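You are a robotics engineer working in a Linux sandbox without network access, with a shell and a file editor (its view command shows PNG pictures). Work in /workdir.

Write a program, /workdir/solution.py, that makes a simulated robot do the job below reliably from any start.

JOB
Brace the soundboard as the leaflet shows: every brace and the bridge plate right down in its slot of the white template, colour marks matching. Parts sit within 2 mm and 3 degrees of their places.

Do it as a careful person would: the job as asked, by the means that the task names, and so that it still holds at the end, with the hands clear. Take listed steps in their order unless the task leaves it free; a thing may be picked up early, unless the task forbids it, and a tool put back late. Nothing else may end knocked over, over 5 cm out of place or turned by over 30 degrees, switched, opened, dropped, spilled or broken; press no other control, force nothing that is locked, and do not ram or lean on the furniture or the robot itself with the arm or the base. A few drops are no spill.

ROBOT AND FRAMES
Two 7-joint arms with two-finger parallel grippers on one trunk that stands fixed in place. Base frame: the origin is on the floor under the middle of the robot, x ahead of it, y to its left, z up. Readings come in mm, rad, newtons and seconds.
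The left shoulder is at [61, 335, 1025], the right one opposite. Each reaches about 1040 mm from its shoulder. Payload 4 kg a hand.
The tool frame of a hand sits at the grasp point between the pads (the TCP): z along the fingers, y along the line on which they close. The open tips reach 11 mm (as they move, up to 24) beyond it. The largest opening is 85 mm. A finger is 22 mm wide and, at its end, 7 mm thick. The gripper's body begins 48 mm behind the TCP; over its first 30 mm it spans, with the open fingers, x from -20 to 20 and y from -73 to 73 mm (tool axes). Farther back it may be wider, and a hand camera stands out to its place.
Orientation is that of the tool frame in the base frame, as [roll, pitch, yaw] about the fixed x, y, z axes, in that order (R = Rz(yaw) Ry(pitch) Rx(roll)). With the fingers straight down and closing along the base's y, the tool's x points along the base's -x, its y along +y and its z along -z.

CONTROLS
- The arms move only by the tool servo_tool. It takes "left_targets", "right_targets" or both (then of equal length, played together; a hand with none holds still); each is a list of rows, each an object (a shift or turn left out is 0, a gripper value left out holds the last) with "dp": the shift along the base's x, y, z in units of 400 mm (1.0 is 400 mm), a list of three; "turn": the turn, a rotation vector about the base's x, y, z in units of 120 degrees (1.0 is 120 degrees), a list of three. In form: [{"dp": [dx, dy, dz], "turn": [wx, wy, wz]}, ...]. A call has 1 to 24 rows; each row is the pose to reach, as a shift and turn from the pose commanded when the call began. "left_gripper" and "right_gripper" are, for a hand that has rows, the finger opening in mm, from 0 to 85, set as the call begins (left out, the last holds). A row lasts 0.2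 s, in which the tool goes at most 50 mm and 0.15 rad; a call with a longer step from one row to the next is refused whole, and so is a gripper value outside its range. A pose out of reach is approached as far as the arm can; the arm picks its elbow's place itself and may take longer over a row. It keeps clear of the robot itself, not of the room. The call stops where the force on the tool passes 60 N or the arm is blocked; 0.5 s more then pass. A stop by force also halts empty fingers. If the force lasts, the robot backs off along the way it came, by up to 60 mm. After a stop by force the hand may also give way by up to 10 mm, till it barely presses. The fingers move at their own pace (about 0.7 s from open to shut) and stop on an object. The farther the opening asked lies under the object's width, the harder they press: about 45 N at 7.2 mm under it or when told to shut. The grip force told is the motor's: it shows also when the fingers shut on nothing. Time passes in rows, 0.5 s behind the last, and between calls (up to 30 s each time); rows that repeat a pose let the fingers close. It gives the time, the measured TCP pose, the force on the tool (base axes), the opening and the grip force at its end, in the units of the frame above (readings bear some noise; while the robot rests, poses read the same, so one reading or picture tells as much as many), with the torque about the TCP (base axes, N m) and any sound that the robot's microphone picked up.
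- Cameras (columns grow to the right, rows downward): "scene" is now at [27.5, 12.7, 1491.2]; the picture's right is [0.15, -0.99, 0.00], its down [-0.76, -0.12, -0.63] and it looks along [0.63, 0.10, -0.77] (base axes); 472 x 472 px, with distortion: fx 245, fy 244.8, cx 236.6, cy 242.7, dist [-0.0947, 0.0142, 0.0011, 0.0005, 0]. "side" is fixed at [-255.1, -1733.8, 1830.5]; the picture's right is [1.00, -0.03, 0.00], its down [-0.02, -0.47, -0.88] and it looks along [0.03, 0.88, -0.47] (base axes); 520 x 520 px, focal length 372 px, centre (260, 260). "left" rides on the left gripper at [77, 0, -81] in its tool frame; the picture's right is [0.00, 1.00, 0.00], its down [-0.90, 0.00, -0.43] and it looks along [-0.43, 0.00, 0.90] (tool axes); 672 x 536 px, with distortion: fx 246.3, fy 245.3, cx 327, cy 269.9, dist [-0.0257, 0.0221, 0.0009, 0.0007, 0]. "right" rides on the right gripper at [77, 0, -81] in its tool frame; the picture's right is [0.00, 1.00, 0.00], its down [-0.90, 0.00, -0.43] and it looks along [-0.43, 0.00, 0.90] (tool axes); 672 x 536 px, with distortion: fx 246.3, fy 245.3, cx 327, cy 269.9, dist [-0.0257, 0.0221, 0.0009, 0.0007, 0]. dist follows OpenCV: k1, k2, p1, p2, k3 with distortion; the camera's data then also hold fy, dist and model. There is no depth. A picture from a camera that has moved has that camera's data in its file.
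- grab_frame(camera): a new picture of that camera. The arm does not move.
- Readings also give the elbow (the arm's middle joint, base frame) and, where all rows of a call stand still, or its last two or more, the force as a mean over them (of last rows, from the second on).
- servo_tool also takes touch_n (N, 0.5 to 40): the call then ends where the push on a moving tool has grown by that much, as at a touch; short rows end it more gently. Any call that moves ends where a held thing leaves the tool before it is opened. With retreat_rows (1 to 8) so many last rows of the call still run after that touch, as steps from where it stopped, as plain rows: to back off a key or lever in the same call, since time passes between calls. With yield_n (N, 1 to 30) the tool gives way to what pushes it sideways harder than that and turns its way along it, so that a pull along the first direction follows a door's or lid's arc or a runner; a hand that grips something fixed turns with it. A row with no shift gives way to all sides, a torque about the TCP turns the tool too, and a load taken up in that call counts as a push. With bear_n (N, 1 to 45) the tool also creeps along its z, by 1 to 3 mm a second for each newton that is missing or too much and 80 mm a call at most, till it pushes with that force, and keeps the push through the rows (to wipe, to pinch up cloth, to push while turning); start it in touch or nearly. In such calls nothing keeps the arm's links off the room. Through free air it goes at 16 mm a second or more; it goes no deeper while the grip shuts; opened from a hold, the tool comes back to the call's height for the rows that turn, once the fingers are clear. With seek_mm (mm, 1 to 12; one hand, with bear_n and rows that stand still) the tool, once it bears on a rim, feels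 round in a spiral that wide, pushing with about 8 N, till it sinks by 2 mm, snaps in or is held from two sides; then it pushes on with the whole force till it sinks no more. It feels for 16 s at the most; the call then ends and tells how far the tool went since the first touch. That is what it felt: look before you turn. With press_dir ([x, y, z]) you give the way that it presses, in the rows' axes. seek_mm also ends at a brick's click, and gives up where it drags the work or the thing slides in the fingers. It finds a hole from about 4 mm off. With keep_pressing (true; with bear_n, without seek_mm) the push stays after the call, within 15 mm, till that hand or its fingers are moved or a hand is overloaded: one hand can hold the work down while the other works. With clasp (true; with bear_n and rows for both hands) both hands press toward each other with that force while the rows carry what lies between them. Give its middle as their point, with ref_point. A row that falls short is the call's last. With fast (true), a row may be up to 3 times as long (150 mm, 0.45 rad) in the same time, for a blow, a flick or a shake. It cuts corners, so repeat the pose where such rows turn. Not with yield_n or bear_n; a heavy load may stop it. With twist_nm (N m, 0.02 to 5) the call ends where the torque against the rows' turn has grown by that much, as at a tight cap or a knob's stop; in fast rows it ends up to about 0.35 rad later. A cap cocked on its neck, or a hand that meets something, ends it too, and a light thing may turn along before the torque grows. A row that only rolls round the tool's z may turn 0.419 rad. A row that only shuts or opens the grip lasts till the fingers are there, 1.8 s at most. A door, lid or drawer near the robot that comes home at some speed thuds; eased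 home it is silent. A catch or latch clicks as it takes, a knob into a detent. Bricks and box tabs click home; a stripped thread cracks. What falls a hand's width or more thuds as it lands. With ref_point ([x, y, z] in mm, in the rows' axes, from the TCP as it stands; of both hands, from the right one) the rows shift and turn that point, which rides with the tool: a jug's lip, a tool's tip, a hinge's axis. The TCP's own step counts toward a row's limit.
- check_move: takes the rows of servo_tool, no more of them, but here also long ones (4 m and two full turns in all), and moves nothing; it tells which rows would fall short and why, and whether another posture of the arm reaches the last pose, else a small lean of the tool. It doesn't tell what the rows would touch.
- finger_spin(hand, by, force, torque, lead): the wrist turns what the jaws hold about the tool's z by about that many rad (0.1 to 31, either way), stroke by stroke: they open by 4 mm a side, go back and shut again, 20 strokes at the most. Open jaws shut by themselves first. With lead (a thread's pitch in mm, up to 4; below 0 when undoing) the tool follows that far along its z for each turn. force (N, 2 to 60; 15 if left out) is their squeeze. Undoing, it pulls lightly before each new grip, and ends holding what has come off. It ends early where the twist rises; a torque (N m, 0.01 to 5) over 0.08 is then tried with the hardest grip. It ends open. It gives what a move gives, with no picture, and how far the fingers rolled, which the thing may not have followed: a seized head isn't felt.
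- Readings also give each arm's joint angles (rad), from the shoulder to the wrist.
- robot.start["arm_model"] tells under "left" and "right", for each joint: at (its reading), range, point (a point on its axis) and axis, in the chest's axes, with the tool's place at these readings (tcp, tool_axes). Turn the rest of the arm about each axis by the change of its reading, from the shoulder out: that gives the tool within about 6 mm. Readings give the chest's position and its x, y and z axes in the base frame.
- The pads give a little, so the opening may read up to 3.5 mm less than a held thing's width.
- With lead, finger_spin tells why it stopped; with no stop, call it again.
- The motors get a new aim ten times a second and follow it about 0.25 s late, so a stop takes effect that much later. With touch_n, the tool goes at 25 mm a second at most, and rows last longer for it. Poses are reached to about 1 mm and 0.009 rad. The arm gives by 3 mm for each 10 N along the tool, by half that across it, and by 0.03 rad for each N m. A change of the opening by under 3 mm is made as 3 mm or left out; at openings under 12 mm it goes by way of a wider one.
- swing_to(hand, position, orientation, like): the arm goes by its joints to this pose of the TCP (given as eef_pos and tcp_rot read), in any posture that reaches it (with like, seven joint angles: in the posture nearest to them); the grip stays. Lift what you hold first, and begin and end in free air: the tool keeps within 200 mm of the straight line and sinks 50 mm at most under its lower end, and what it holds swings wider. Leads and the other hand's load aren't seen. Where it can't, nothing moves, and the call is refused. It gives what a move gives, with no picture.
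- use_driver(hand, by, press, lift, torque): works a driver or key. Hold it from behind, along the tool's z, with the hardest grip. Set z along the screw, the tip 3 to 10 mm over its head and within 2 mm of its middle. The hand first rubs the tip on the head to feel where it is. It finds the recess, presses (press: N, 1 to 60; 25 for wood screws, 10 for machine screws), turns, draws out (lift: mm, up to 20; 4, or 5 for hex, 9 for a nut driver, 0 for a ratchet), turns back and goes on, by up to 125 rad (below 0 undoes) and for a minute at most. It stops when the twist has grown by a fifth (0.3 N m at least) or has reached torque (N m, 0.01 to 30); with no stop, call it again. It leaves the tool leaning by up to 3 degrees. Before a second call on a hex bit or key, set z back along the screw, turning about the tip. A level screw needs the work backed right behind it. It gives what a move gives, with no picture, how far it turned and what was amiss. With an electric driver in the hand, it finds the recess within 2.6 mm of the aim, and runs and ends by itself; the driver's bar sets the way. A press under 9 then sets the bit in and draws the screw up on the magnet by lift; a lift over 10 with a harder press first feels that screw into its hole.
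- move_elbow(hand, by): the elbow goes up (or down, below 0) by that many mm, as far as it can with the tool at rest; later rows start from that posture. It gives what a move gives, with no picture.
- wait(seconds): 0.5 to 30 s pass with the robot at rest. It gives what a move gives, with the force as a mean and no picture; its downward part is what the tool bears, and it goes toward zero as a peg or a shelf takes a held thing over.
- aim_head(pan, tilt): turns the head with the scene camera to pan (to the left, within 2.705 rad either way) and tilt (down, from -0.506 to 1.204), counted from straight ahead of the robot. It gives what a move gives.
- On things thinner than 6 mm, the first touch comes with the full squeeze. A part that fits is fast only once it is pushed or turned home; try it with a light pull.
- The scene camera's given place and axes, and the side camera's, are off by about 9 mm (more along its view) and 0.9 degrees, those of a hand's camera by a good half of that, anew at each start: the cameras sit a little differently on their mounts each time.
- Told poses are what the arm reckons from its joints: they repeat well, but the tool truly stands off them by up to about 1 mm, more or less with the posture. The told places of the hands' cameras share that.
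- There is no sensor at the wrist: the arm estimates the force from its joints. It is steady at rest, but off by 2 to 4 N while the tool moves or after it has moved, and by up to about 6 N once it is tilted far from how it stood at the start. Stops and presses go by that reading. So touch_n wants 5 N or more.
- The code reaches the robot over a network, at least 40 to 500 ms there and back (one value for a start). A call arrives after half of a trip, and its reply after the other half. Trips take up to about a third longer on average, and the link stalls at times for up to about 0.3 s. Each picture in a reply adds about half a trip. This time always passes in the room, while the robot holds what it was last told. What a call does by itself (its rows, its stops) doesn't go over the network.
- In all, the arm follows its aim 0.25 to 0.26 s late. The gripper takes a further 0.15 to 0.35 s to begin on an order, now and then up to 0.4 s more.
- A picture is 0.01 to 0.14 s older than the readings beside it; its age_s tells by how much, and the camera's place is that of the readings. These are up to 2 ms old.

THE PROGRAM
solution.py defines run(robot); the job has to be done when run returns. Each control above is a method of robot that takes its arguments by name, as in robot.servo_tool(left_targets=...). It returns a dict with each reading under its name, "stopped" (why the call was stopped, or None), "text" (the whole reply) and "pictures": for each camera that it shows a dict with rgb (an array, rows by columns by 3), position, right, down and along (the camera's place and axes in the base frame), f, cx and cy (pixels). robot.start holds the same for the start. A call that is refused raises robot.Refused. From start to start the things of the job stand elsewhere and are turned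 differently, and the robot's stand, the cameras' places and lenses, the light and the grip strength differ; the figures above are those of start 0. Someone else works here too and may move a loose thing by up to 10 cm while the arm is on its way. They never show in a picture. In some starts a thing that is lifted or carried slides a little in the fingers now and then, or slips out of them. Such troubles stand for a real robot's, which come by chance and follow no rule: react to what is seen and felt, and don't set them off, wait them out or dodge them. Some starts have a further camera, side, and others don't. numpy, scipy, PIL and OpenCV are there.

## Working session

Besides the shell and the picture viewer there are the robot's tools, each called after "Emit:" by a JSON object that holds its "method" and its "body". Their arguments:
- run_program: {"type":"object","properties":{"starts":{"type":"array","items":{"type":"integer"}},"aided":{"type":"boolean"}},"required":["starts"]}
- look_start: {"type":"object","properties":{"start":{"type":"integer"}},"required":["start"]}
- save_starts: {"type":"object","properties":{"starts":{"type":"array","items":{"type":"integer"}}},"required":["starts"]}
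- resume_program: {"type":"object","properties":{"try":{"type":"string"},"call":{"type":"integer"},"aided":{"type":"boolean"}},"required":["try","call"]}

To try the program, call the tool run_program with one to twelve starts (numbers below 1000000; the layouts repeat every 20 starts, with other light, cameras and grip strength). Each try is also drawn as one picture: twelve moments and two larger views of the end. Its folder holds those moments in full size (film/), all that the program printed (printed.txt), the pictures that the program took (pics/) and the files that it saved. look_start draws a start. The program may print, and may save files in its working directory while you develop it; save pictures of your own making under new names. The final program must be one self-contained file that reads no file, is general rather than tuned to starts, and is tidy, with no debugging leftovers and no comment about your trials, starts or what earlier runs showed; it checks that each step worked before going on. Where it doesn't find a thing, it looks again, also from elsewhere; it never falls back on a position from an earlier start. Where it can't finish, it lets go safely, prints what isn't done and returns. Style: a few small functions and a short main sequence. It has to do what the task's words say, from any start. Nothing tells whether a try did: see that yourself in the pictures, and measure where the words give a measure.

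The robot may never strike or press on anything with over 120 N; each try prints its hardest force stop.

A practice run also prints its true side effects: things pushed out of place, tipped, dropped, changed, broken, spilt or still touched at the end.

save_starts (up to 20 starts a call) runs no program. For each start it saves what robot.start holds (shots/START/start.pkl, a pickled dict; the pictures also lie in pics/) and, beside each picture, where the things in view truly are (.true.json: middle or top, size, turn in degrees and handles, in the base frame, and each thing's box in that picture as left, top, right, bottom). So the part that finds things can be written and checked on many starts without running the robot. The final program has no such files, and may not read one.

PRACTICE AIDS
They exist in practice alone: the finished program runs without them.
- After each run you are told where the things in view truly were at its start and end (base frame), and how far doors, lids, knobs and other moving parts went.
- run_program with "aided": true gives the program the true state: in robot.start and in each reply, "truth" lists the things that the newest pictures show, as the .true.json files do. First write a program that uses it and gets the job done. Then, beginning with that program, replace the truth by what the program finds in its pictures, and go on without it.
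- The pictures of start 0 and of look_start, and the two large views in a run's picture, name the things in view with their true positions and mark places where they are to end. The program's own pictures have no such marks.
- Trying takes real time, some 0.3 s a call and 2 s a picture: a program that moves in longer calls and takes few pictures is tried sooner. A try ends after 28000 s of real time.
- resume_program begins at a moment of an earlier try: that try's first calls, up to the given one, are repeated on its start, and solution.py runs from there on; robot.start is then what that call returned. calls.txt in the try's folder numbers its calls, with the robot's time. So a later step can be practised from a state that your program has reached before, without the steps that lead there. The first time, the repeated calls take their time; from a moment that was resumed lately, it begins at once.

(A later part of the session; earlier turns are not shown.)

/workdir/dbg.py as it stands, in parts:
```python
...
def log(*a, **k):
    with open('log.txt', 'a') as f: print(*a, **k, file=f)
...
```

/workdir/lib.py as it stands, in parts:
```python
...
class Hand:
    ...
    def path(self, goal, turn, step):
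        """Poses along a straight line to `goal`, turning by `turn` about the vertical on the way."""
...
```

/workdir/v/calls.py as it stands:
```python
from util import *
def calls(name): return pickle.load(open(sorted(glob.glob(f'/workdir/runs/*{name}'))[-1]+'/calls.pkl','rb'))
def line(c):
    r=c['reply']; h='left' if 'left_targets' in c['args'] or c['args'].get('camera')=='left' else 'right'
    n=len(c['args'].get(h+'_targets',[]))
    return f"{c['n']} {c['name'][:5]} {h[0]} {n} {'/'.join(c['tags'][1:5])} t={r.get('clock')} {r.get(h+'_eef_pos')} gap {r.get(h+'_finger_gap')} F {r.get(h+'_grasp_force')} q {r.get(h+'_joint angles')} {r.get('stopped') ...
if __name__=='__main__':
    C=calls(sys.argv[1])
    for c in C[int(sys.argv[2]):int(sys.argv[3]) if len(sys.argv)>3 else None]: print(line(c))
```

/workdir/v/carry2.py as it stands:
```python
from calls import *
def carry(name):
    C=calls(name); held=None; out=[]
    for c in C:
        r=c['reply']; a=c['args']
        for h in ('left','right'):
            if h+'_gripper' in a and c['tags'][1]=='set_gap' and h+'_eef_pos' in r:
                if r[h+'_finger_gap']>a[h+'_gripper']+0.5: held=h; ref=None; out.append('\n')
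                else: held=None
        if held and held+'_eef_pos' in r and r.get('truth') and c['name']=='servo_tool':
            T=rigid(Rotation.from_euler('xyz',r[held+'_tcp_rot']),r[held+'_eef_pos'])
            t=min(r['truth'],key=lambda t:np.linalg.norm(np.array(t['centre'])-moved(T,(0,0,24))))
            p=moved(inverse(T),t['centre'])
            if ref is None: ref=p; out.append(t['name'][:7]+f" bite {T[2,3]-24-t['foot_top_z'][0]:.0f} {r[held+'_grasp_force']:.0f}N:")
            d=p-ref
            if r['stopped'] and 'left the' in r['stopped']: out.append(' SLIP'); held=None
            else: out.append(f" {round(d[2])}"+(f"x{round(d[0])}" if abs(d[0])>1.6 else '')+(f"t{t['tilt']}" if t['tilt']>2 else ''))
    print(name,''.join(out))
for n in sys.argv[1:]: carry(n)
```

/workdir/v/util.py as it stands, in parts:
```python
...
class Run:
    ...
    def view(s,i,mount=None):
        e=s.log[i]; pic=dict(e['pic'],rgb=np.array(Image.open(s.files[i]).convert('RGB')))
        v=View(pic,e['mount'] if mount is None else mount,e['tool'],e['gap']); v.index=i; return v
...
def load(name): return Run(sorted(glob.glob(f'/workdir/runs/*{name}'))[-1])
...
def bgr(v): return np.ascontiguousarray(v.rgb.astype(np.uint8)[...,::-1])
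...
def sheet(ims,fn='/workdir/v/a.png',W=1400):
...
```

Emit:
{"method": "run_program", "body": {"starts": [42,55,62,75], "aided": true}}

```text
start 42: the program ran to its end; ended at 415 s after 230 calls; force stops 0; side effects: br rest is still touched; picture: runs/018_start42/film.png
truly, at the start (base frame, mm): red-marked cross brace middle [513.0, 217.0, 747.0], turned -1.0 degrees; blue-marked cross brace middle [561.0, -313.0, 747.0], turned -8.0 degrees; thick upper brace middle [437.0, -371.0, 748.0], turned -9.0 degrees; long tone bar middle [526.0, 176.0, 747.0], turned 4.0 degrees; short tone bar middle [500.0, 253.0, 747.0], turned -4.0 degrees; short brace middle [521.0, 291.0, 745.0], turned 18.0 degrees; short brace middle [698.0, 243.0, 745.0], turned -19.0 degrees; short brace middle [579.0, 347.0, 745.0], turned 17.0 degrees; short brace middle [508.0, -474.0, 745.0], turned -17.0 degrees; short brace middle [333.0, -431.0, 745.0], turned -9.0 degrees; short brace middle [524.0, -416.0, 745.0], turned -15.0 degrees; rosewood bridge plate middle [636.0, -429.0, 759.0], turned 17.0 degrees; spruce soundboard middle [502.0, -59.0, 754.0], turned -90.0 degrees
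truly, at the end (base frame, mm): red-marked cross brace middle [513.0, 217.0, 747.0], turned -1.0 degrees; blue-marked cross brace middle [481.0, -282.0, 744.0], turned -4.0 degrees; thick upper brace middle [438.0, -373.0, 748.0], turned -9.0 degrees; long tone bar middle [526.0, 176.0, 747.0], turned 4.0 degrees; short tone bar middle [500.0, 253.0, 747.0], turned -4.0 degrees; short brace middle [521.0, 291.0, 745.0], turned 18.0 degrees; short brace middle [698.0, 243.0, 745.0], turned -19.0 degrees; short brace middle [579.0, 347.0, 745.0], turned 17.0 degrees; short brace middle [508.0, -474.0, 745.0], turned -17.0 degrees; short brace middle [333.0, -431.0, 745.0], turned -9.0 degrees; short brace middle [524.0, -416.0, 745.0], turned -15.0 degrees; rosewood bridge plate middle [595.0, -452.0, 742.0], turned 20.0 degrees; bridge plate rest middle [636.0, -429.0, 748.0], turned -73.0 degrees; wing nut middle [507.0, 572.0, 759.0], turned -48.0 degrees; wing nut middle [507.0, 630.0, 759.0], turned -70.0 degrees; wing nut middle [552.0, 572.0, 759.0], turned -48.0 degrees
Traceback (most recent call last):
  File "solution.py", line 811, in run
    try: _run(_Proxy(robot))
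         ~~~~^^^^^^^^^^^^^^^
  File "solution.py", line 759, in run
    hand.go(goal, step=6)
    ~~~~~~~^^^^^^^^^^^^^^
  File "solution.py", line 486, in go
    raise Trouble(f"the {self.name} arm did not get where it was sent")
<run_path>.Trouble: the right arm did not get where it was sent

start 55: the program ran to its end; ended at 466 s after 231 calls; force stops 0; side effects: br rest is still touched; picture: runs/018_start55/film.png
truly, at the start (base frame, mm): red-marked cross brace middle [560.0, 246.0, 747.0], turned 9.0 degrees; blue-marked cross brace middle [510.0, -276.0, 747.0], turned 1.0 degrees; thick upper brace middle [467.0, -329.0, 748.0], turned 0.0 degrees; long tone bar middle [325.0, 317.0, 747.0], turned -88.0 degrees; short tone bar middle [452.0, 383.0, 747.0], turned -69.0 degrees; short brace middle [529.0, 309.0, 745.0], turned -20.0 degrees; short brace middle [603.0, 364.0, 745.0], turned -6.0 degrees; short brace middle [596.0, 452.0, 745.0], turned 31.0 degrees; short brace middle [381.0, -363.0, 745.0], turned -14.0 degrees; short brace middle [358.0, -432.0, 745.0], turned -2.0 degrees; short brace middle [479.0, -394.0, 745.0], turned 12.0 degrees; rosewood bridge plate middle [614.0, -365.0, 759.0], turned -9.0 degrees; spruce soundboard middle [502.0, -9.0, 754.0], turned -90.0 degrees; wing nut middle [507.0, 622.0, 759.0], turned -48.0 degrees; leaflet middle [827.0, -99.0, 873.0], turned -98.0 degrees; wing nut middle [552.0, 622.0, 759.0], turned -48.0 degrees
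truly, at the end (base frame, mm): red-marked cross brace middle [560.0, 246.0, 747.0], turned 9.0 degrees; blue-marked cross brace middle [510.0, -275.0, 747.0], turned 1.0 degrees; thick upper brace middle [404.0, -330.0, 748.0], turned 0.0 degrees; long tone bar middle [325.0, 317.0, 747.0], turned -88.0 degrees; short tone bar middle [452.0, 383.0, 747.0], turned -69.0 degrees; short brace middle [529.0, 309.0, 745.0], turned -20.0 degrees; short brace middle [603.0, 364.0, 745.0], turned -6.0 degrees; short brace middle [596.0, 452.0, 745.0], turned 31.0 degrees; short brace middle [381.0, -363.0, 745.0], turned -14.0 degrees; short brace middle [358.0, -432.0, 745.0], turned -2.0 degrees; short brace middle [479.0, -394.0, 745.0], turned 12.0 degrees; rosewood bridge plate middle [558.0, -369.0, 742.0], turned -10.0 degrees; bridge plate rest middle [602.0, -362.0, 748.0], turned -100.0 degrees; wing nut middle [507.0, 622.0, 759.0], turned -48.0 degrees; wing nut middle [552.0, 622.0, 759.0], turned -48.0 degrees; wing nut middle [507.0, 680.0, 759.0], turned -70.0 degrees
Traceback (most recent call last):
  File "solution.py", line 811, in run
    try: _run(_Proxy(robot))
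         ~~~~^^^^^^^^^^^^^^^
  File "solution.py", line 759, in run
    hand.go(goal, step=6)
    ~~~~~~~^^^^^^^^^^^^^^
  File "solution.py", line 486, in go
    raise Trouble(f"the {self.name} arm did not get where it was sent")
<run_path>.Trouble: the right arm did not get where it was sent

start 62: the program ran to its end; ended at 964 s after 536 calls; force stops 0; side effects: none; picture: runs/018_start62/film.png
truly, at the start (base frame, mm): red-marked cross brace middle [513.0, 217.0, 747.0], turned -1.0 degrees; blue-marked cross brace middle [562.0, -313.0, 747.0], turned -8.0 degrees; thick upper brace middle [438.0, -371.0, 748.0], turned -9.0 degrees; long tone bar middle [526.0, 176.0, 747.0], turned 4.0 degrees; short tone bar middle [500.0, 253.0, 747.0], turned -4.0 degrees; short brace middle [520.0, 291.0, 745.0], turned 18.0 degrees; short brace middle [698.0, 243.0, 745.0], turned -19.0 degrees; short brace middle [579.0, 347.0, 745.0], turned 17.0 degrees; short brace middle [508.0, -474.0, 745.0], turned -17.0 degrees; short brace middle [333.0, -431.0, 745.0], turned -9.0 degrees; short brace middle [524.0, -415.0, 745.0], turned -15.0 degrees; rosewood bridge plate middle [637.0, -429.0, 759.0], turned 17.0 degrees; spruce soundboard middle [502.0, -59.0, 754.0], turned -90.0 degrees; bridge plate rest middle [637.0, -429.0, 748.0], turned -73.0 degrees; leaflet middle [851.0, -179.0, 873.0], turned -97.0 degrees
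truly, at the end (base frame, mm): red-marked cross brace middle [515.0, 215.0, 747.0], turned -1.0 degrees; blue-marked cross brace middle [561.0, -314.0, 747.0], turned -8.0 degrees; thick upper brace middle [439.0, -371.0, 748.0], turned -9.0 degrees; long tone bar middle [527.0, 174.0, 747.0], turned 4.0 degrees; short tone bar middle [500.0, 251.0, 747.0], turned -4.0 degrees; short brace middle [520.0, 291.0, 745.0], turned 18.0 degrees; short brace middle [698.0, 243.0, 745.0], turned -19.0 degrees; short brace middle [579.0, 347.0, 745.0], turned 17.0 degrees; short brace middle [508.0, -474.0, 745.0], turned -17.0 degrees; short brace middle [333.0, -431.0, 745.0], turned -9.0 degrees; short brace middle [524.0, -415.0, 745.0], turned -15.0 degrees; rosewood bridge plate middle [632.0, -431.0, 759.0], turned 17.0 degrees; spruce soundboard middle [502.0, -59.0, 754.0], turned -90.0 degrees; bridge plate rest middle [637.0, -429.0, 748.0], turned -73.0 degrees; wing nut middle [507.0, 572.0, 759.0], turned -48.0 degrees; wing nut middle [552.0, 572.0, 759.0], turned -48.0 degrees

start 75: the program ran to its end; ended at 745 s after 404 calls; force stops 0; side effects: none; picture: runs/018_start75/film.png
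truly, at the start (base frame, mm): red-marked cross brace middle [560.0, 246.0, 747.0], turned 9.0 degrees; blue-marked cross brace middle [510.0, -276.0, 747.0], turned 1.0 degrees; thick upper brace middle [467.0, -329.0, 748.0], turned 0.0 degrees; long tone bar middle [325.0, 317.0, 747.0], turned -88.0 degrees; short tone bar middle [452.0, 383.0, 747.0], turned -69.0 degrees; short brace middle [529.0, 309.0, 745.0], turned -19.0 degrees; short brace middle [603.0, 364.0, 745.0], turned -6.0 degrees; short brace middle [596.0, 452.0, 745.0], turned 31.0 degrees; short brace middle [382.0, -363.0, 745.0], turned -14.0 degrees; short brace middle [358.0, -432.0, 745.0], turned -2.0 degrees; short brace middle [479.0, -393.0, 745.0], turned 12.0 degrees; rosewood bridge plate middle [614.0, -364.0, 759.0], turned -9.0 degrees; spruce soundboard middle [502.0, -9.0, 754.0], turned -90.0 degrees; leaflet middle [827.0, -99.0, 873.0], turned -98.0 degrees; bridge plate rest middle [614.0, -364.0, 748.0], turned -99.0 degrees; wing nut middle [507.0, 622.0, 759.0], turned -48.0 degrees
truly, at the end (base frame, mm):
```

```bash
cd /workdir && python v/carry2.py 018_start{42,55,62,75} | awk '{printf "%s%s:%s | ", $1, substr($2,1,1), ($NF=="SLIP" ? "SLIP@" NF-5 : $NF)} END {print ""}'
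```

```text
018_start42:018_start42 | blue-mab:0 | thicku:0 | bridgeb:0 | blue-mab:1 | thicku:1 | bridgeb:0 | thicku:0 | bridgeb:SLIP@8 | thicku:0 | 018_start55:018_start55 | blue-mab:0 | thicku:0 | bridgeb:-9 | blue-mab:1 | thicku:9 | bridgeb:SLIP@2 | blue-mab:-1 | thicku:0 | rosewoob:-12 | blue-mab:0 | thicku:-1 | 018_start62:018_start62 | blue-mab:0 | thicku:1 | bridgeb:0 | blue-mab:-1 | thicku:0 | bridgeb:0 | blue-mab:2 | thicku:0 | bridgeb:0 | blue-mab:1 | thicku:0 | bridgeb:-7 | shortt:0 | longt:0 | red-marb:0 | shortt:0 | longt:-1 | red-marb:-1 | shortt:0 | longt:0 | red-marb:3 | shortt:SLIP@13 | longt:0 | red-marb:0 | 018_start75:018_start75 | blue-mab:3 | thicku:1 | bridgeb:0 | blue-mab:1 | thicku:0 | bridgeb:-1 | blue-mab:1 | thicku:0 | bridgeb:-2 | blue-mab:0 | thicku:0 | bridgeb:0 | shortt:0 | shortt:1 | longt:0 | red-marb:SLIP@4 | shortt:SLIP@6 | red-marb:0 | shortt:0 | shortt:0x2 | red-marb:2 | 
```

```bash
cd /workdir && python - <<'E'
import sys; sys.path.insert(0,'v')
from util import *
ims=[]
for n in ('013_start27','015_start40','014_start44','014_start46','014_start55','014_start43'):
    r=load(n); i=[i for i,e in enumerate(r.log) if e['tags'][0]=='check'][-2]
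    v=r.view(i); rgb=cv2.GaussianBlur(v.rgb,(0,0),1.0)+8
    ratio=np.log(rgb[...,0]/rgb[...,2])
    ims+= [cv2.resize(bgr(v)[:420,60:600],None,fx=.64,fy=.64), cv2.resize(cv2.applyColorMap(np.uint8(np.clip((ratio[:420,60:600]+0.1)*270,0,255)),cv2.COLORMAP_JET),None,fx=.64,fy=.64)]
sheet(ims)
E
```

```text
(no output)
```

View /workdir/v/a.png

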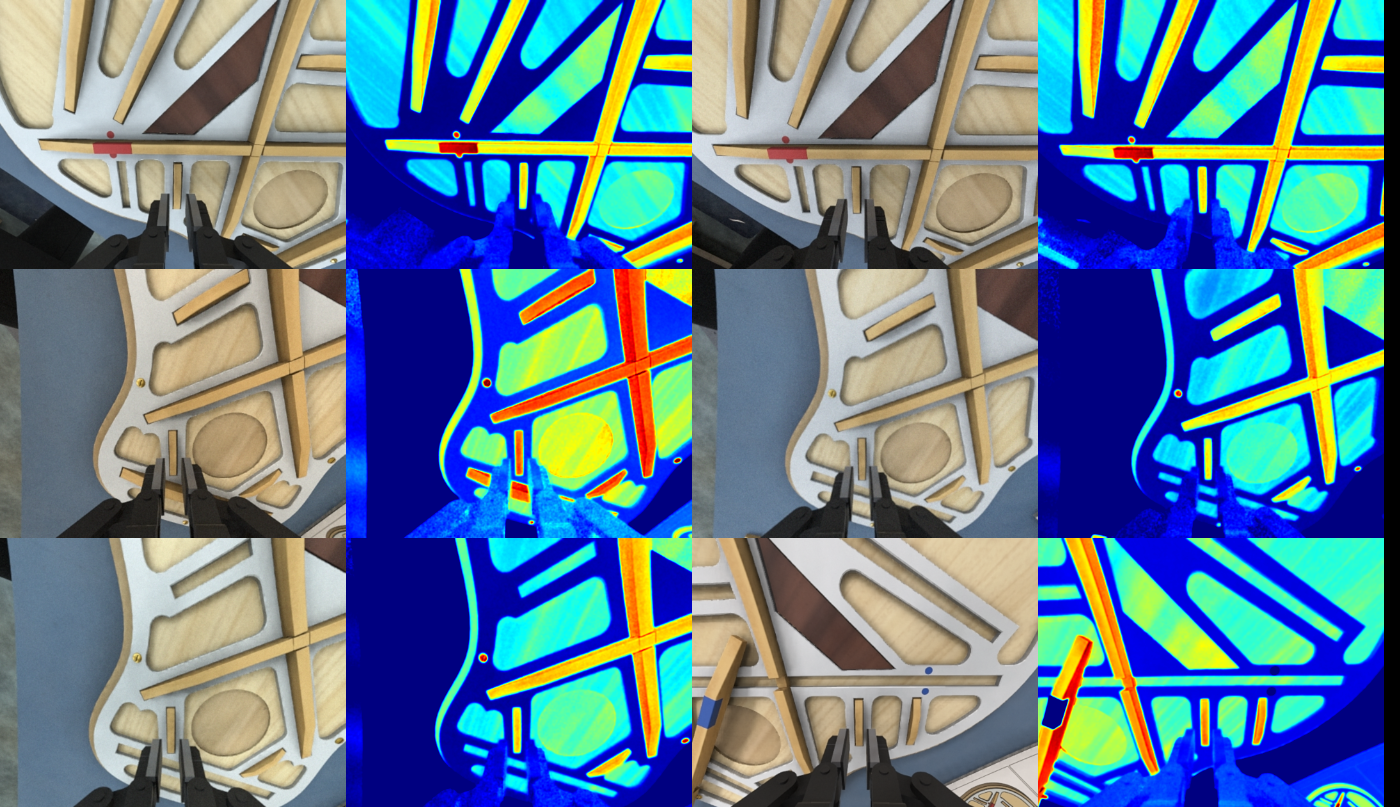

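```bash
cd /workdir && ./mk.sh && wc -l src/*.py dbg.py && cat mk.sh && cat src/00_head.py src/10_geometry.py src/20_vision.py
```

```text
   46 src/00_head.py
  168 src/10_geometry.py
  139 src/20_vision.py
   66 src/30_detect.py
   99 src/40_hand.py
   34 src/50_setup.py
  187 src/60_job.py
   42 dbg.py
  781 total
#!/bin/sh
cd /workdir; cat src/*.py > lib.py; cat src/*.py $1 dbg.py > solution.py; python -c "import solution"
"""Brace a guitar soundboard: every brace and the bridge plate goes into its slot of the white template.

Lengths are in mm and angles in rad. A pose is a 4x4 matrix. The board's frame lies in the template's top, where
the two cross slots meet, with x toward the neck. A part's frame lies in the middle of its foot, with x along it.
"""
from collections import namedtuple
from itertools import product

import cv2
import numpy as np
from scipy import ndimage
from scipy.optimize import least_squares
from scipy.spatial.transform import Rotation

# The template's rim and windows: halves of symmetric outlines, outlines with a mirror twin, and single ones.
HALVED = """
    191.4,0 191.1,19 189.8,39 187.1,59.1 184.3,71.1 181.3,80.1 177.4,88.2 172.7,95 166.3,101.5 158.5,106.8
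    150.3,110.8 141.3,113.6 132.3,115.1 122.2,115.5 106.9,113.7 68.4,104.3 56.3,103 44.3,103.6 32.1,106.3
    16.6,112.2 -23.4,134.2 -38.2,140.4 -51.1,144.5 -65.1,147.7 -79.7,149.5 -92.7,150 -106.3,149.3 -116.6,147.6
    -126.7,145.1 -137.8,140.9 -147.6,135.8 -156.9,129.6 -167.4,120.5 -175,112.1 -181.3,103.6 -187.8,92.3
    -194.1,77.8 -198,65.3 -201.6,50.4 -204,35.9 -206,17.7 -206.6,0;
    20.1,0 20.7,3.2 22.9,6.4 61.8,48.2 64.5,49.9 67.7,50.7 71.5,50 119.8,29.6 122.5,28 124.5,25.6 125.6,22.2
    125.8,0;
    154.6,0 154.6,69.6 155.6,73.2 157.9,75.9 160.7,77.3 164.1,77.7 167.9,76.3 170.7,73.4 173.2,66.4 176.1,51.1
    178.1,34.2 179.1,16.5 179.3,0"""
PAIRED = """
    -100.6,131.4 -98.3,135.7 -93.8,138.1 -84.5,138 -74.1,137 -59.8,134.5 -52.4,132.1 -49.1,128.3 -48.4,124.3
    -49.4,121 -50.9,118.8 -68.1,102.8 -71.3,101.1 -75.2,101 -77.8,102.1 -80,103.7 -98.5,123.6 -100.3,126.7;
    -3.2,109.3 -0.6,105.9 0.1,103 -0.1,100.5 -1.9,96.9 -34.8,66.3 -39,64.7 -43.2,65.5 -46.3,67.6 -53,75.1
    -54.2,77.8 -54.4,81 -53.5,83.9 -51.7,86.4 -21.5,114.4 -17.3,115.7 -13.6,115.2;
    92.7,97.8 100.2,100.1 115.9,103 120.6,102.3 123.4,99.9 125,97.5 125.7,94.1 125.7,67.3 125.2,62.6 122.7,58.8
    118.7,56.9 114.2,57.3 94,65.8 90.8,68.1 89.1,71.4 88.8,74.6 89.6,77.4 92.8,82 89.1,86.7 88.4,90.8 89.7,94.7;
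    53.3,89.6 56.2,86.2 57,82.7 56.5,79.8 54.7,76.9 18.8,38.2 5.7,24.3 2.9,22.8 -0.8,22.2 -5.1,23.7 -19.2,38.7
    -20.8,42.8 -20.5,46.3 -18.6,49.7 18,83.7 18.6,84.7 19.4,89.8 22,93.2 25.1,94.7 28.3,95 40,92.3 50.2,91"""
SINGLE = """
    -188.6,24 -185.8,24.6 -182.4,24 -179.7,22.4 -177.5,19.2 -125.7,-99.6 -121.5,-104.5 -120.9,-108.7
    -122.2,-112.8 -131.7,-123 -135.5,-125.7 -140.4,-126.2 -146.1,-122.8 -155.3,-115.7 -163.6,-107.4 -170.5,-98.4
    -177.4,-86.8 -182.9,-73.5 -187.3,-59.3 -190.8,-42.6 -193.3,-24.2 -194.3,-10.1 -194.4,6.1 -193.8,17.4
    -192.1,21.3;
    -110.1,94.3 -105.5,93.8 -102.4,91.6 -79,66.4 -76.8,63 -76.4,57.3 -76.4,-0.2 -77.8,-4.1 -80.6,-6.8 -82.7,-7.7
    -85.9,-8 -88.7,-7.3 -91.5,-5.2 -93.6,-1.5 -116.9,82.9 -117.2,87.6 -114.8,91.9;
    -138.9,125.8 -135.8,125.6 -132.9,124.2 -126.9,117.9 -125.4,114.1 -126.2,109.3 -129,106.1 -132.4,104.6
    -145.4,100.9 -146,99.7 -107.8,-38.5 -107.5,-42.1 -109,-45.7 -111.6,-48.2 -114.8,-49.4 -118.1,-49.2
    -120.7,-48.1 -122.8,-46 -124.4,-43.2 -162.4,43.7 -164.2,44.9 -177.9,39 -181.7,38.4 -184.8,39.1 -187,40.7
    -188.5,42.6 -189.6,45.9 -189.4,49.6 -184.7,67.6 -178.8,82.8 -172.8,94.3 -166.3,103.5 -160.3,110.1
    -149.7,119.9 -142.3,124.8"""

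SLOT_DEPTH = 4.0
BOARD_HEIGHT = 27.0
TABLE_HEIGHT = 740.0
REST_HEIGHT = 17.0
MARK = (-96.6, -67.3)
FINGER_TIP = 24.0
CAMERA = (77.0, 0.0, -81.0)
WRIST = 309.5
REACH = 715.0
UP = np.array([0.0, 0.0, 1.0])
DOWN = np.diag([-1.0, 1.0, -1.0, 1.0])

# Weights of red, green and blue under which a thing is brighter than what lies around it.
WHITE, WOOD, DARK, GREEN = (0, 0, 1), (1, 0, -0.8), (3, -6.5, 3), (0, 1, 0)


class Trouble(Exception):
    """A step did not work."""


# ---------------------------------------------------------------- geometry

def rigid(rotation, position):
    pose = np.eye(4)
    pose[:3, :3], pose[:3, 3] = rotation.as_matrix(), position
    return pose


def at(x=0.0, y=0.0, z=0.0, yaw=0.0, pitch=0.0, roll=0.0):
    return rigid(Rotation.from_euler("ZYX", [yaw, pitch, roll]), (x, y, z))


def nudge(six):
    return rigid(Rotation.from_rotvec(six[3:6]), six[:3])


def moved(pose, points):
    return np.asarray(points, float) @ pose[:3, :3].T + pose[:3, 3]


def raised(pose, height):
    return at(z=height) @ pose


def inverse(pose):
    return np.linalg.inv(pose)


def heading(pose):
    return np.arctan2(-pose[0, 1], pose[1, 1])


def turn_between(start, goal):
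    return Rotation.from_matrix(goal[:3, :3] @ start[:3, :3].T).as_rotvec()


def close(one, other, distance, angle):
    return np.linalg.norm((one - other)[:3, 3]) < distance and np.linalg.norm(turn_between(one, other)) < angle


def wrapped(angle):
    return (angle + np.pi) % (2 * np.pi) - np.pi


def unit(vectors):
    return vectors / np.maximum(np.linalg.norm(vectors, axis=-1, keepdims=True), 1e-9)


def edge_samples(start, end, outward, tint, spacing):
    """Rows of point, tangent, outward direction and colour weights along one edge."""
    start, end = np.asarray(start, float), np.asarray(end, float)
    length = np.linalg.norm(end - start)
    count = max(1, int(np.ceil(length / spacing)))
    points = start + (end - start) * ((np.arange(count) + 0.5) / count)[:, None]
    return np.stack([points] + [np.tile(row, (count, 1)) for row in (unit(end - start), outward, tint)], axis=1)


# ---------------------------------------------------------------- the template and the parts

def read_outlines(text):
    return [np.array([pair.split(",") for pair in outline.split()], float) for outline in text.split(";")]


def mirrored(outline):
    return outline[::-1] * (1, -1)


class Template:
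    """The white template's outlines, each with the white on its left."""

    def __init__(self):
        self.outlines = [np.vstack([half, mirrored(half)[1:-1]]) for half in read_outlines(HALVED)]
        self.outlines += read_outlines(PAIRED) + [mirrored(one) for one in read_outlines(PAIRED)]
        self.outlines += read_outlines(SINGLE)
        self.rim = self.outlines[0]
        corners = [np.c_[outline, np.zeros(len(outline))] for outline in self.outlines]
        self.samples = np.vstack([edge_samples(a, b, unit(np.cross(b - a, UP)), WHITE, 3.0)
                                  for ring in corners for a, b in zip(ring, np.roll(ring, -1, axis=0))])

    def edges(self, eye):
        return self.samples

    def drawing(self, yaw, scale, half):
        """How bright the board is from above: table 0, wood 0.5, template 1."""
        image = np.zeros((2 * half + 1, 2 * half + 1), np.float32)
        slots = [moved(slot, part.footprint)[:, :2] for part, slot in JOB]
        for index, outline in enumerate(self.outlines + slots):
            corners = outline @ at(yaw=yaw)[:2, :2].T * scale + half
            cv2.fillPoly(image, [np.int32(corners * 16)], 0.5 if index else 1.0, shift=4)
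        return cv2.GaussianBlur(image, (0, 0), 1.0)


class Part:
    """A convex prism: `ring` is one end face, counterclockwise about `sweep`, which leads to the other.

    It counts as seen where the share `clear` of its edges shows. The fingertips hold it `bite` above its foot.
    `mark` is the colour channel of its mark.
    """

    def __init__(self, name, ring, sweep, tint, clear, bite, mark=None):
        self.name, self.tint, self.clear, self.bite, self.mark = name, tint, clear, bite, mark
        ring, sweep = np.array(ring, float), np.array(sweep, float)
        self.corners = np.vstack([ring, ring + sweep])
        self.length, self.width, self.height = np.ptp(self.corners, axis=0)
        self.footprint = self.corners[self.corners[:, 2] == 0]
        self.footprint = self.footprint[np.argsort(np.arctan2(self.footprint[:, 1], self.footprint[:, 0]))]
        after, axis = np.roll(ring, -1, axis=0), unit(sweep)
        sides = unit(np.cross(after - ring, axis))
        self.creases = []
        for index, (a, b, side) in enumerate(zip(ring, after, sides)):
            self.creases += [(a, b, side, -axis), (a + sweep, b + sweep, side, axis),
                             (a, a + sweep, side, sides[index - 1])]

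    def edges(self, eye):
        """The outline as seen from `eye`, and the ends of the colour mark."""
        rows = [edge_samples(a, b, one + other, self.tint, min(3.0, np.linalg.norm(b - a) / 6))
                for a, b, one, other in self.creases if ((eye - a) @ one > 0) != ((eye - a) @ other > 0)]
        if self.mark is not None:
            rows += [edge_samples((x, -2.5, self.height), (x, 2.5, self.height), (toward, 0, 0), GREEN, 1.0)
                     for x, toward in zip(MARK, (1, -1))]
        return np.vstack(rows)


def brace(name, length, width, height, flat, toe, mark=None):
    """A brace with a flat top of that length, tapering to `toe` mm high at its ends."""
    profile = [(-length, 0), (-length, toe), (-flat, height), (flat, height), (length, toe), (length, 0)]
    return Part(name, [(x / 2, -width / 2, z) for x, z in profile], (0, width, 0), WOOD, 0.55, 5.0, mark)


def slot(x, y, degrees):
    return at(x, y, -SLOT_DEPTH, np.radians(degrees))


PLATE = Part("bridge plate", [(-58, 14, 0), (-29.5, -14, 0), (29.5, -14, 0), (58, 14, 0)], (0, 0, 3), DARK, 0.45, -1.0)
RED = brace("red cross brace", 290, 8, 15, 200, 5, mark=0)
BLUE = brace("blue cross brace", 290, 8, 15, 200, 5, mark=2)
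THICK = brace("thick upper brace", 180.5, 12, 16, 93, 5.3)
LONG_BAR = brace("long tone bar", 168.4, 7, 13, 90, 4.8)
SHORT_BAR = brace("short tone bar", 132, 7, 13, 66, 4.8)
SHORT = brace("short brace", 47.8, 6.4, 11, 20, 5.6)

# The leaflet's order. Colour marks lie on a part's -x side; so does the board's middle for the short braces.
JOB = [(PLATE, slot(-53.9, 0, 90)), (RED, slot(-20.4, -21.85, 47)), (BLUE, slot(-20.4, 21.85, -47)),
       (THICK, slot(140.15, 0, 90)), (LONG_BAR, slot(-110.3, 14.9, -74.5)), (SHORT_BAR, slot(-144.2, -27.5, -66.4)),
       (SHORT, slot(-46.75, 106.85, 43)), (SHORT, slot(-12.75, 70.95, 43)), (SHORT, slot(102.6, 49.55, -22.8)),
       (SHORT, slot(-46.75, -106.85, -43)), (SHORT, slot(-12.75, -70.95, -43)), (SHORT, slot(102.6, -49.55, 22.8))]
TEMPLATE = Template()


# ---------------------------------------------------------------- seeing

class View:
    """One picture of a hand camera, with the camera's and the hand's pose."""

    def __init__(self, picture, mount, tool, gap):
        self.rgb = picture["rgb"].astype(np.float32)
        axes = np.column_stack([picture["right"], picture["down"], picture["along"]])
        self.told = rigid(Rotation.from_matrix(axes), tool[:3, 3]) @ at(0, -34.3, -106.4)
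        self.camera = self.told @ mount
        self.focal = np.array([picture["f"], picture.get("fy", picture["f"])])
        self.centre = np.array([picture["cx"], picture["cy"]])
        self.lens = picture.get("dist", np.zeros(5))
        self.tool, self.gap = tool, gap

    def pixels(self, points):
        local = (points - self.camera[:3, 3]) @ self.camera[:3, :3]
        depth = np.maximum(local[..., 2], 0.3 * np.linalg.norm(local, axis=-1))
        x, y = local[..., 0] / depth, local[..., 1] / depth
        k1, k2, p1, p2, k3 = self.lens
        r2 = x * x + y * y
        radial = 1 + r2 * (k1 + r2 * (k2 + r2 * k3))
        bent = [x * radial + 2 * p1 * x * y + p2 * (r2 + 2 * x * x), y * radial + 2 * p2 * x * y + p1 * (r2 + 2 * y * y)]
        return np.stack(bent, axis=-1) * self.focal + self.centre

    def shows(self, pixels):
        """Whether these pixels lie inside the picture and off the gripper."""
        offset = pixels - self.pixels(moved(self.tool, (11, 0, FINGER_TIP)))
        aside, below = np.abs(offset[..., 0]), offset[..., 1]
        gripper = (below > -5) & (aside < 1.15 * self.gap + 45 + 1.2 * below)
        between = (aside < 0.8 * self.gap) & (below < max(182 - self.gap, 150))
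        inside = ((pixels > 5) & (pixels < np.array(self.rgb.shape[1::-1]) - 6)).all(axis=-1)
        return inside & (between | ~gripper)

    def colours(self, pixels):
        if not pixels.size:
            return np.zeros(pixels.shape[:2] + (3,))
        return cv2.remap(self.rgb, pixels.astype(np.float32), None, cv2.INTER_CUBIC, borderMode=cv2.BORDER_REPLICATE)

    def from_above(self, middle, half, scale):
        """The level plane through `middle` as an image (x to the right, y down), its points and what of it is seen."""
        steps = np.arange(-int(half * scale), int(half * scale) + 1) / scale
        points = np.stack(np.meshgrid(steps, steps, [0.0]), axis=-1)[:, :, 0] + middle
        pixels = self.pixels(points)
        return self.colours(pixels), points, self.shows(pixels)

    def find_edges(self, thing, pose, reach):
        """Match the thing's edge points in sight with the picture's edges, up to `reach` pixels away."""
        samples = thing.edges(moved(inverse(pose), self.camera[:3, 3]))
        points, tangents, outward, tints = samples[self.shows(self.pixels(moved(pose, samples[:, 0])))].transpose(1, 0, 2)
        pixels = self.pixels(moved(pose, points))
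        along = unit(self.pixels(moved(pose, points + 0.1 * tangents)) - pixels)
        normals = along[:, ::-1] * (1, -1)
        normals *= np.sign(((self.pixels(moved(pose, points + 0.1 * outward)) - pixels) * normals).sum(1))[:, None]
        steps = np.arange(-int(4 * reach) - 8, int(4 * reach) + 9) / 4
        line = pixels[:, None] + normals[:, None] * steps[:, None]
        profile = sum(self.colours(line + side * along[:, None]) for side in (-1, 0, 1)) / 3
        slope = -4 * ndimage.gaussian_filter1d(np.einsum("nsc,nc->ns", profile, tints), 3, axis=1, order=1)
        peaks = (slope >= np.roll(slope, 1, 1)) & (slope > np.roll(slope, -1, 1)) & (np.abs(steps) <= reach)
        best = (peaks * slope * np.exp(-0.7 * (steps / reach) ** 2)).argmax(axis=1).clip(1, len(steps) - 2)
        rows = np.arange(len(best))
        before, top, after = (slope[rows, best + k] for k in (-1, 0, 1))
        offsets = steps[best] + 0.125 * (before - after) / np.minimum(before - 2 * top + after, -1e-6)
        trust = np.clip((top - 2) / 10, 0, 1) * peaks[rows, best]
        return Edges(self, points, pixels + normals * np.where(trust > 0, offsets, 0)[:, None], normals, trust,
                     np.abs(tangents[:, 0]) < 0.8, (tints != GREEN).any(axis=1))


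Edges = namedtuple("Edges", "view points pixels normals trust across outline")


def fit(thing, pose, views, spread, reaches=(6, 4, 3, 2, 2)):
    """The pose at which the thing's edges best meet the pictures', and the share of them that do.

    `spread` tells how far the given pose may be off: along and about the thing's own axes. The seventh unknown
    is the number of pixels by which blur makes the outline look larger. The share is the lesser of those for the
    edges along and across the thing.
    """
    def misses(seven):
        return np.concatenate([((one.view.pixels(moved(pose @ nudge(seven), one.points)) - one.pixels) * one.normals).sum(1)
                               + seven[6] * one.outline for one in found])

    seven, spread = np.zeros(7), np.r_[spread, 0.5]
    tiny = np.diag([1e-3] * 3 + [1e-5] * 3 + [1e-3])
    for reach in reaches:
        found = [view.find_edges(thing, pose @ nudge(seven), reach) for view in views]
        trust = np.concatenate([one.trust for one in found])
        for _ in range(4):
            miss = misses(seven)
            slopes = np.column_stack([(misses(seven + step) - miss) / step.sum() for step in tiny])
            weights = trust / (1 + (miss / (0.25 * reach)) ** 2) / (0.35 * reach) ** 2
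            stiffness = slopes.T @ (slopes * weights[:, None]) + np.diag(spread ** -2)
            seven = seven - np.linalg.solve(stiffness, slopes.T @ (weights * miss) + seven / spread ** 2)
    seven[6] = np.clip(seven[6], -0.5, 0.5)
    met, across = (np.abs(misses(seven)) < 1.2) & (trust > 0.15), np.concatenate([one.across for one in found])
    return pose @ nudge(seven), min(met[group].sum() / max(group.sum(), 5) for group in (across, ~across))


def search_board(view, height):
    """Where the board looks to be in this picture, or None."""
    scale, half, best = 0.3, 68, (0.55, None)
    image, points, seen = view.from_above(np.r_[view.tool[:2, 3], height], 600, scale)
    image = cv2.GaussianBlur(image.min(axis=2), (0, 0), 1.0)
    image[~seen] = image[seen].mean()
    for yaw in np.radians(np.arange(0, 360, 3)):
        match = cv2.matchTemplate(image, TEMPLATE.drawing(yaw, scale, half), cv2.TM_CCOEFF_NORMED)
        _, score, _, (column, row) = cv2.minMaxLoc(match)
        if score > best[0]:
            best = score, at(*points[row + half, column + half], yaw)
    return best[1]


def see_board(view, guess, spread=(8, 8, 8, 0.02, 0.02, 0.04)):
    """The board's pose as this picture shows it, or None."""
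    pose, share = fit(TEMPLATE, guess, [view], spread, (8, 5, 3, 2, 2))
    if share < 0.55:
        guess = search_board(view, guess[2, 3])
        if guess is not None:
            pose, share = fit(TEMPLATE, guess, [view], (15, 15, 30, 0.02, 0.02, 0.06), (8, 8, 6, 5, 3, 2, 2))
    return pose if share >= 0.55 else None


def solve_mount(views, boards, touching):
    """The camera's true place on the hand, and the board's pose. In the last view the fingers may touch the board."""
    def misses(twelve):
        mount, board, rows = nudge(twelve[:6]), boards[0] @ nudge(twelve[6:]), []
        for view, seen in zip(views, boards):
            patch = moved(inverse(seen), view.camera[:3, 3]) * (1, 1, 0) + [(70, 70, 0), (70, -70, 0), (-90, 0, 0)]
            seen = view.told @ mount @ inverse(view.camera) @ seen
            rows += [moved(seen, patch) - moved(board, patch)]
        felt = moved(inverse(seen) @ view.tool, (0, 0, FINGER_TIP))[2]
        return np.r_[np.ravel(rows), 10 * felt * touching, 150 * board[2, :2], 0.03 * twelve[:3], 10 * twelve[3:6]]

    twelve = least_squares(misses, np.zeros(12), x_scale=[1, 1, 1, 0.005, 0.005, 0.005] * 2).x
    if misses(twelve).std() > 0.8:
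        raise Trouble("the views of the board disagree")
    return nudge(twelve[:6]), boards[0] @ nudge(twelve[6:])
```

```bash
cd /workdir && cat src/30_detect.py src/40_hand.py src/50_setup.py
```

```text
# ---------------------------------------------------------------- finding loose parts

def disc(diameter):
    return cv2.getStructuringElement(cv2.MORPH_ELLIPSE, (int(diameter) | 1,) * 2)


def likely_pixels(image, part, scale):
    """Where a top view has the look of this part: dark red-brown, or a narrow strip of wood or blue paint."""
    red, green, blue = cv2.GaussianBlur(image, (0, 0), 0.8 * scale).transpose(2, 0, 1)
    if part is PLATE:
        brown = (red > 1.22 * green) & (red > 1.2 * blue) & (green < 135)
        return cv2.morphologyEx(cv2.morphologyEx(np.uint8(brown), cv2.MORPH_CLOSE, disc(5 * scale)),
                                cv2.MORPH_OPEN, disc(9 * scale))
    yellow = (red + green) / 2 - blue
    ridge = cv2.morphologyEx(yellow, cv2.MORPH_TOPHAT, disc(28 * scale))
    strip = (ridge > 13) & (yellow > 0.2 * blue) & (red > 0.4 * cv2.dilate(red, disc(14 * scale)))
    paint = ndimage.binary_dilation((-yellow > 0.41 * blue) & (blue > 90), iterations=2)
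    return cv2.morphologyEx(np.uint8(strip | paint), cv2.MORPH_OPEN, disc(2.5 * scale))


def rough_poses(part, view, board):
    """Where things of about this part's size and colour lie on the table."""
    scale, eye, table = 0.8, view.camera[:3, 3], board[2, 3] - BOARD_HEIGHT
    image, points, seen = view.from_above(np.r_[eye[:2], table + 9], 380, scale)
    mask = likely_pixels(image, part, scale) * seen
    for level in (0, -BOARD_HEIGHT):
        rim = moved(board, np.c_[TEMPLATE.rim * 1.06, np.full(len(TEMPLATE.rim), level)])
        rim = eye + (rim - eye) * (table + 9 - eye[2]) / (rim[:, 2:] - eye[2])
        cv2.fillPoly(mask, [np.int32((rim - points[0, 0])[:, :2] * scale)], 0)
    labels = ndimage.label(cv2.dilate(mask, disc(7 * scale)), np.ones((3, 3)))[0] * mask
    cut_off = labels[~ndimage.binary_erosion(seen, iterations=3)]
    for label in np.setdiff1d(np.flatnonzero(np.bincount(labels.ravel()) > 100), np.r_[0, cut_off]):
        spots = points[labels == label][:, :2]
        axes = np.linalg.svd(spots - spots.mean(axis=0), full_matrices=False)[2]
        low, high = np.percentile(spots @ axes.T, [0.2, 99.8], axis=0)
        length, width = high - low
        slack = 25 if part is PLATE else 0
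        if -10 - slack < length - part.length < 10 + slack and -3 < width - part.width < 18 + slack:
            on_rest = part is PLATE and width > 42
            yield at(*(low + high) / 2 @ axes, table + REST_HEIGHT * on_rest, np.arctan2(axes[0, 1], axes[0, 0]))


def right_way_round(part, pose, view):
    """Whether the colour mark, or the plate's long side, is where this pose has it."""
    def colour(*spots):
        return view.colours(view.pixels(moved(pose, [(x, y, part.height) for x, y in spots]))[None])[0].mean(axis=0)

    if part is PLATE:
        return (colour((-43, 8), (-39, 6), (39, 6), (43, 8)) - colour((-43, -8), (-47, -6), (47, -6), (43, -8))) @ DARK > 0
    mark = colour((-88, 0), (-82, 0), (-76, 0))
    return part.mark is None or mark[part.mark] > 1.45 * mark[1]


def spot(views, board):
    """The loose parts that these views agree on, with their poses; the clearest first."""
    found, parts = [], []
    for part, view in product(dict(JOB), views):
        for rough in rough_poses(part, view, board):
            for guess in [one for one in (rough, rough @ at(yaw=np.pi)) if right_way_round(part, one, view)][:1]:
                found.append((part, *fit(part, guess, views, (5, 5, 1, 0.002, 0.002, 0.05))))
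    for part, pose, share in sorted(found, key=lambda one: -one[2]):
        if share > part.clear and not any(close(pose, other, 15, 4) for _, other in parts):
            parts.append((part, pose))
    return parts


# ---------------------------------------------------------------- moving

class Hand:
    """One arm with its gripper and camera. `tool` is the pose as read, `aim` the pose as commanded."""

    def __init__(self, robot, name):
        self.robot, self.name = robot, name
        self.side = 1 if name == "left" else -1
        self.shoulder = np.array([61.0, 335.0 * self.side, 1025.0])
        self.mount = np.eye(4)
        self.read(robot.start)
        self.aim = self.tool

    def read(self, reply):
        self.tool = rigid(Rotation.from_euler("xyz", reply[self.name + "_tcp_rot"]), reply[self.name + "_eef_pos"])
        self.gap, self.wrist = reply[self.name + "_finger_gap"], reply[self.name + "_joint angles"][6]
        self.force = np.array(reply[self.name + "_contact_force"])

    def stretch(self, pose):
        """The distance from shoulder to wrist, and its bearing."""
        line = moved(pose, (0, 0, -WRIST)) - self.shoulder
        return np.linalg.norm(line), np.arctan2(line[1], line[0])

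    def twist(self, pose):
        """About what the last joint reads at this pose."""
        return wrapped(np.pi - self.side * (heading(pose) - self.stretch(pose)[1]))

    def reaches(self, pose):
        length = self.stretch(pose)[0]
        return length < REACH and (length < REACH - 60 or abs(self.twist(pose)) < 2.95)

    def play(self, poses, gap=None, **options):
        """Go through these poses, one a row; tells whether something stopped the arm."""
        if gap is not None:
            options[self.name + "_gripper"] = float(gap)
        for first in range(0, len(poses), 20):
            batch = poses[first:first + 20]
            rows = [{"dp": ((pose - self.aim)[:3, 3] / 400).tolist(),
                     "turn": (turn_between(self.aim, pose) / np.radians(120)).tolist()} for pose in batch]
            reply = self.robot.servo_tool(**{self.name + "_targets": rows}, **options)
            self.read(reply)
            if reply["stopped"] or not close(batch[-1], self.tool, 8, 0.05):
                self.aim = self.tool
                return True
            self.aim = batch[-1]
        return False

    def path(self, goal, turn, step):
        """Poses along a straight line to `goal`, turning by `turn` about the vertical on the way."""
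        start = self.aim
        shift, tilt = (goal - start)[:3, 3], turn_between(start, at(yaw=-turn) @ goal)
        count = int(max(np.linalg.norm(shift) / step, (abs(turn) + np.linalg.norm(tilt)) / 0.14)) + 1
        return [rigid(Rotation.from_rotvec(UP * turn * part) * Rotation.from_rotvec(tilt * part)
                      * Rotation.from_matrix(start[:3, :3]), start[:3, 3] + shift * part)
                for part in np.arange(1, count + 1) / count]

    def go(self, goal, gap=None, step=45.0):
        """Move through free air, turning whichever way the last joint has room for."""
        turn = wrapped(heading(goal) - heading(self.aim))
        now = self.wrist + wrapped(self.twist(self.aim) - self.wrist)
        then = now - self.side * (turn - wrapped(self.stretch(goal)[1] - self.stretch(self.aim)[1]))
        if abs(then) > np.pi + 0.1 and not close(self.aim, goal, 60, 0.3):
            turn += self.side * np.sign(then) * 2 * np.pi
        if self.play(self.path(goal, turn, step), gap):
            raise Trouble(f"the {self.name} arm did not get where it was sent")

    def travel(self, goal, height, gap=None, front=np.inf):
        """Go up to `height`, across and down; what lies beyond x = `front` is left and entered straight."""
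        start, end = (raised(pose, max(height - pose[2, 3], 0)) for pose in (self.aim, goal))
        inner = [at(min(front - pose[0, 3], 0)) @ pose for pose in (start, end)]
        for pose in [start] + inner + [end, goal]:
            if not close(pose, self.aim, 0.1, 0.001):
                self.go(pose, gap if pose is not start else None)

    def feel_down(self, depth, force=6.0):
        """Sink until the hand or its load touches something; tells whether it did."""
        return self.play(self.path(raised(self.aim, -depth), 0.0, 1.5), touch_n=force)

    def set_gap(self, gap):
        self.play([self.aim], gap)

    def rest(self):
        self.read(self.robot.wait(seconds=0.5))

    def look(self):
        self.rest()
        return View(self.robot.grab_frame(camera=self.name)["pictures"][self.name], self.mount, self.tool, self.gap)

    def vantage(self, point, height, yaw):
        """A pose that has `point` under the camera; it leans back as far as it takes to be in reach."""
        bearing = np.arctan2(*(point - self.shoulder)[1::-1])
        poses = [at(*point, bearing, -lean) @ at(yaw=yaw + turn - bearing) @ at(x=50, z=height) @ DOWN
                 for lean in np.arange(0, 0.9, 0.1) for turn in (0, 0.35, -0.35)]
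        return next(filter(self.reaches, poses), poses[-1])

    def park(self):
        self.travel(at(300, 500 * self.side, 1000, np.pi / 2 * self.side) @ DOWN, 900)


# ---------------------------------------------------------------- getting ready

def find_board(hand):
    """Look over the table in front of the robot until the board shows."""
    for x, y in ((430, 40), (530, 40), (450, -150), (450, 200), (330, 40)):
        hand.travel(hand.vantage(np.array([x, y, TABLE_HEIGHT]), 290, 0.3 * hand.side), 1030, gap=0)
        board = see_board(hand.look(), at(x, y, TABLE_HEIGHT + BOARD_HEIGHT))
        if board is not None:
            return at(*board[:2, 3], TABLE_HEIGHT + BOARD_HEIGHT, heading(board))
    raise Trouble("the soundboard was not found")


def calibrate(hand, board):
    """Learn how the camera sits on the hand by seeing the board from all round and touching it."""
    views, boards = [], []
    for x, y, yaw in ((-130, -40, 0.6), (-130, 0, 4.8), (0, -90, 3.4), (110, 0, 2.0)):
        hand.travel(hand.vantage(moved(board, (x * hand.side, y, 0)), 165, yaw * hand.side), board[2, 3] + 165, gap=0)
        view = hand.look()
        seen = see_board(view, boards[-1] if boards else board)
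        if seen is not None:
            views, boards = views + [view], boards + [seen]
    if len(views) < 3:
        raise Trouble("the board was not seen from enough sides")
    hand.mount, board = solve_mount(views, boards, False)
    hand.go(at(*moved(board, (-22, 0, FINGER_TIP + 15)), heading(board) + np.pi * (hand.side > 0)) @ DOWN)
    touched, view = hand.feel_down(30), hand.look()
    hand.go(raised(hand.aim, 60))
    seen = see_board(view, board)
    if not touched or seen is None:
        raise Trouble("the template was not felt")
    hand.mount, board = solve_mount(views + [view], boards + [seen], True)
    return at(*board[:3, 3], heading(board))
```

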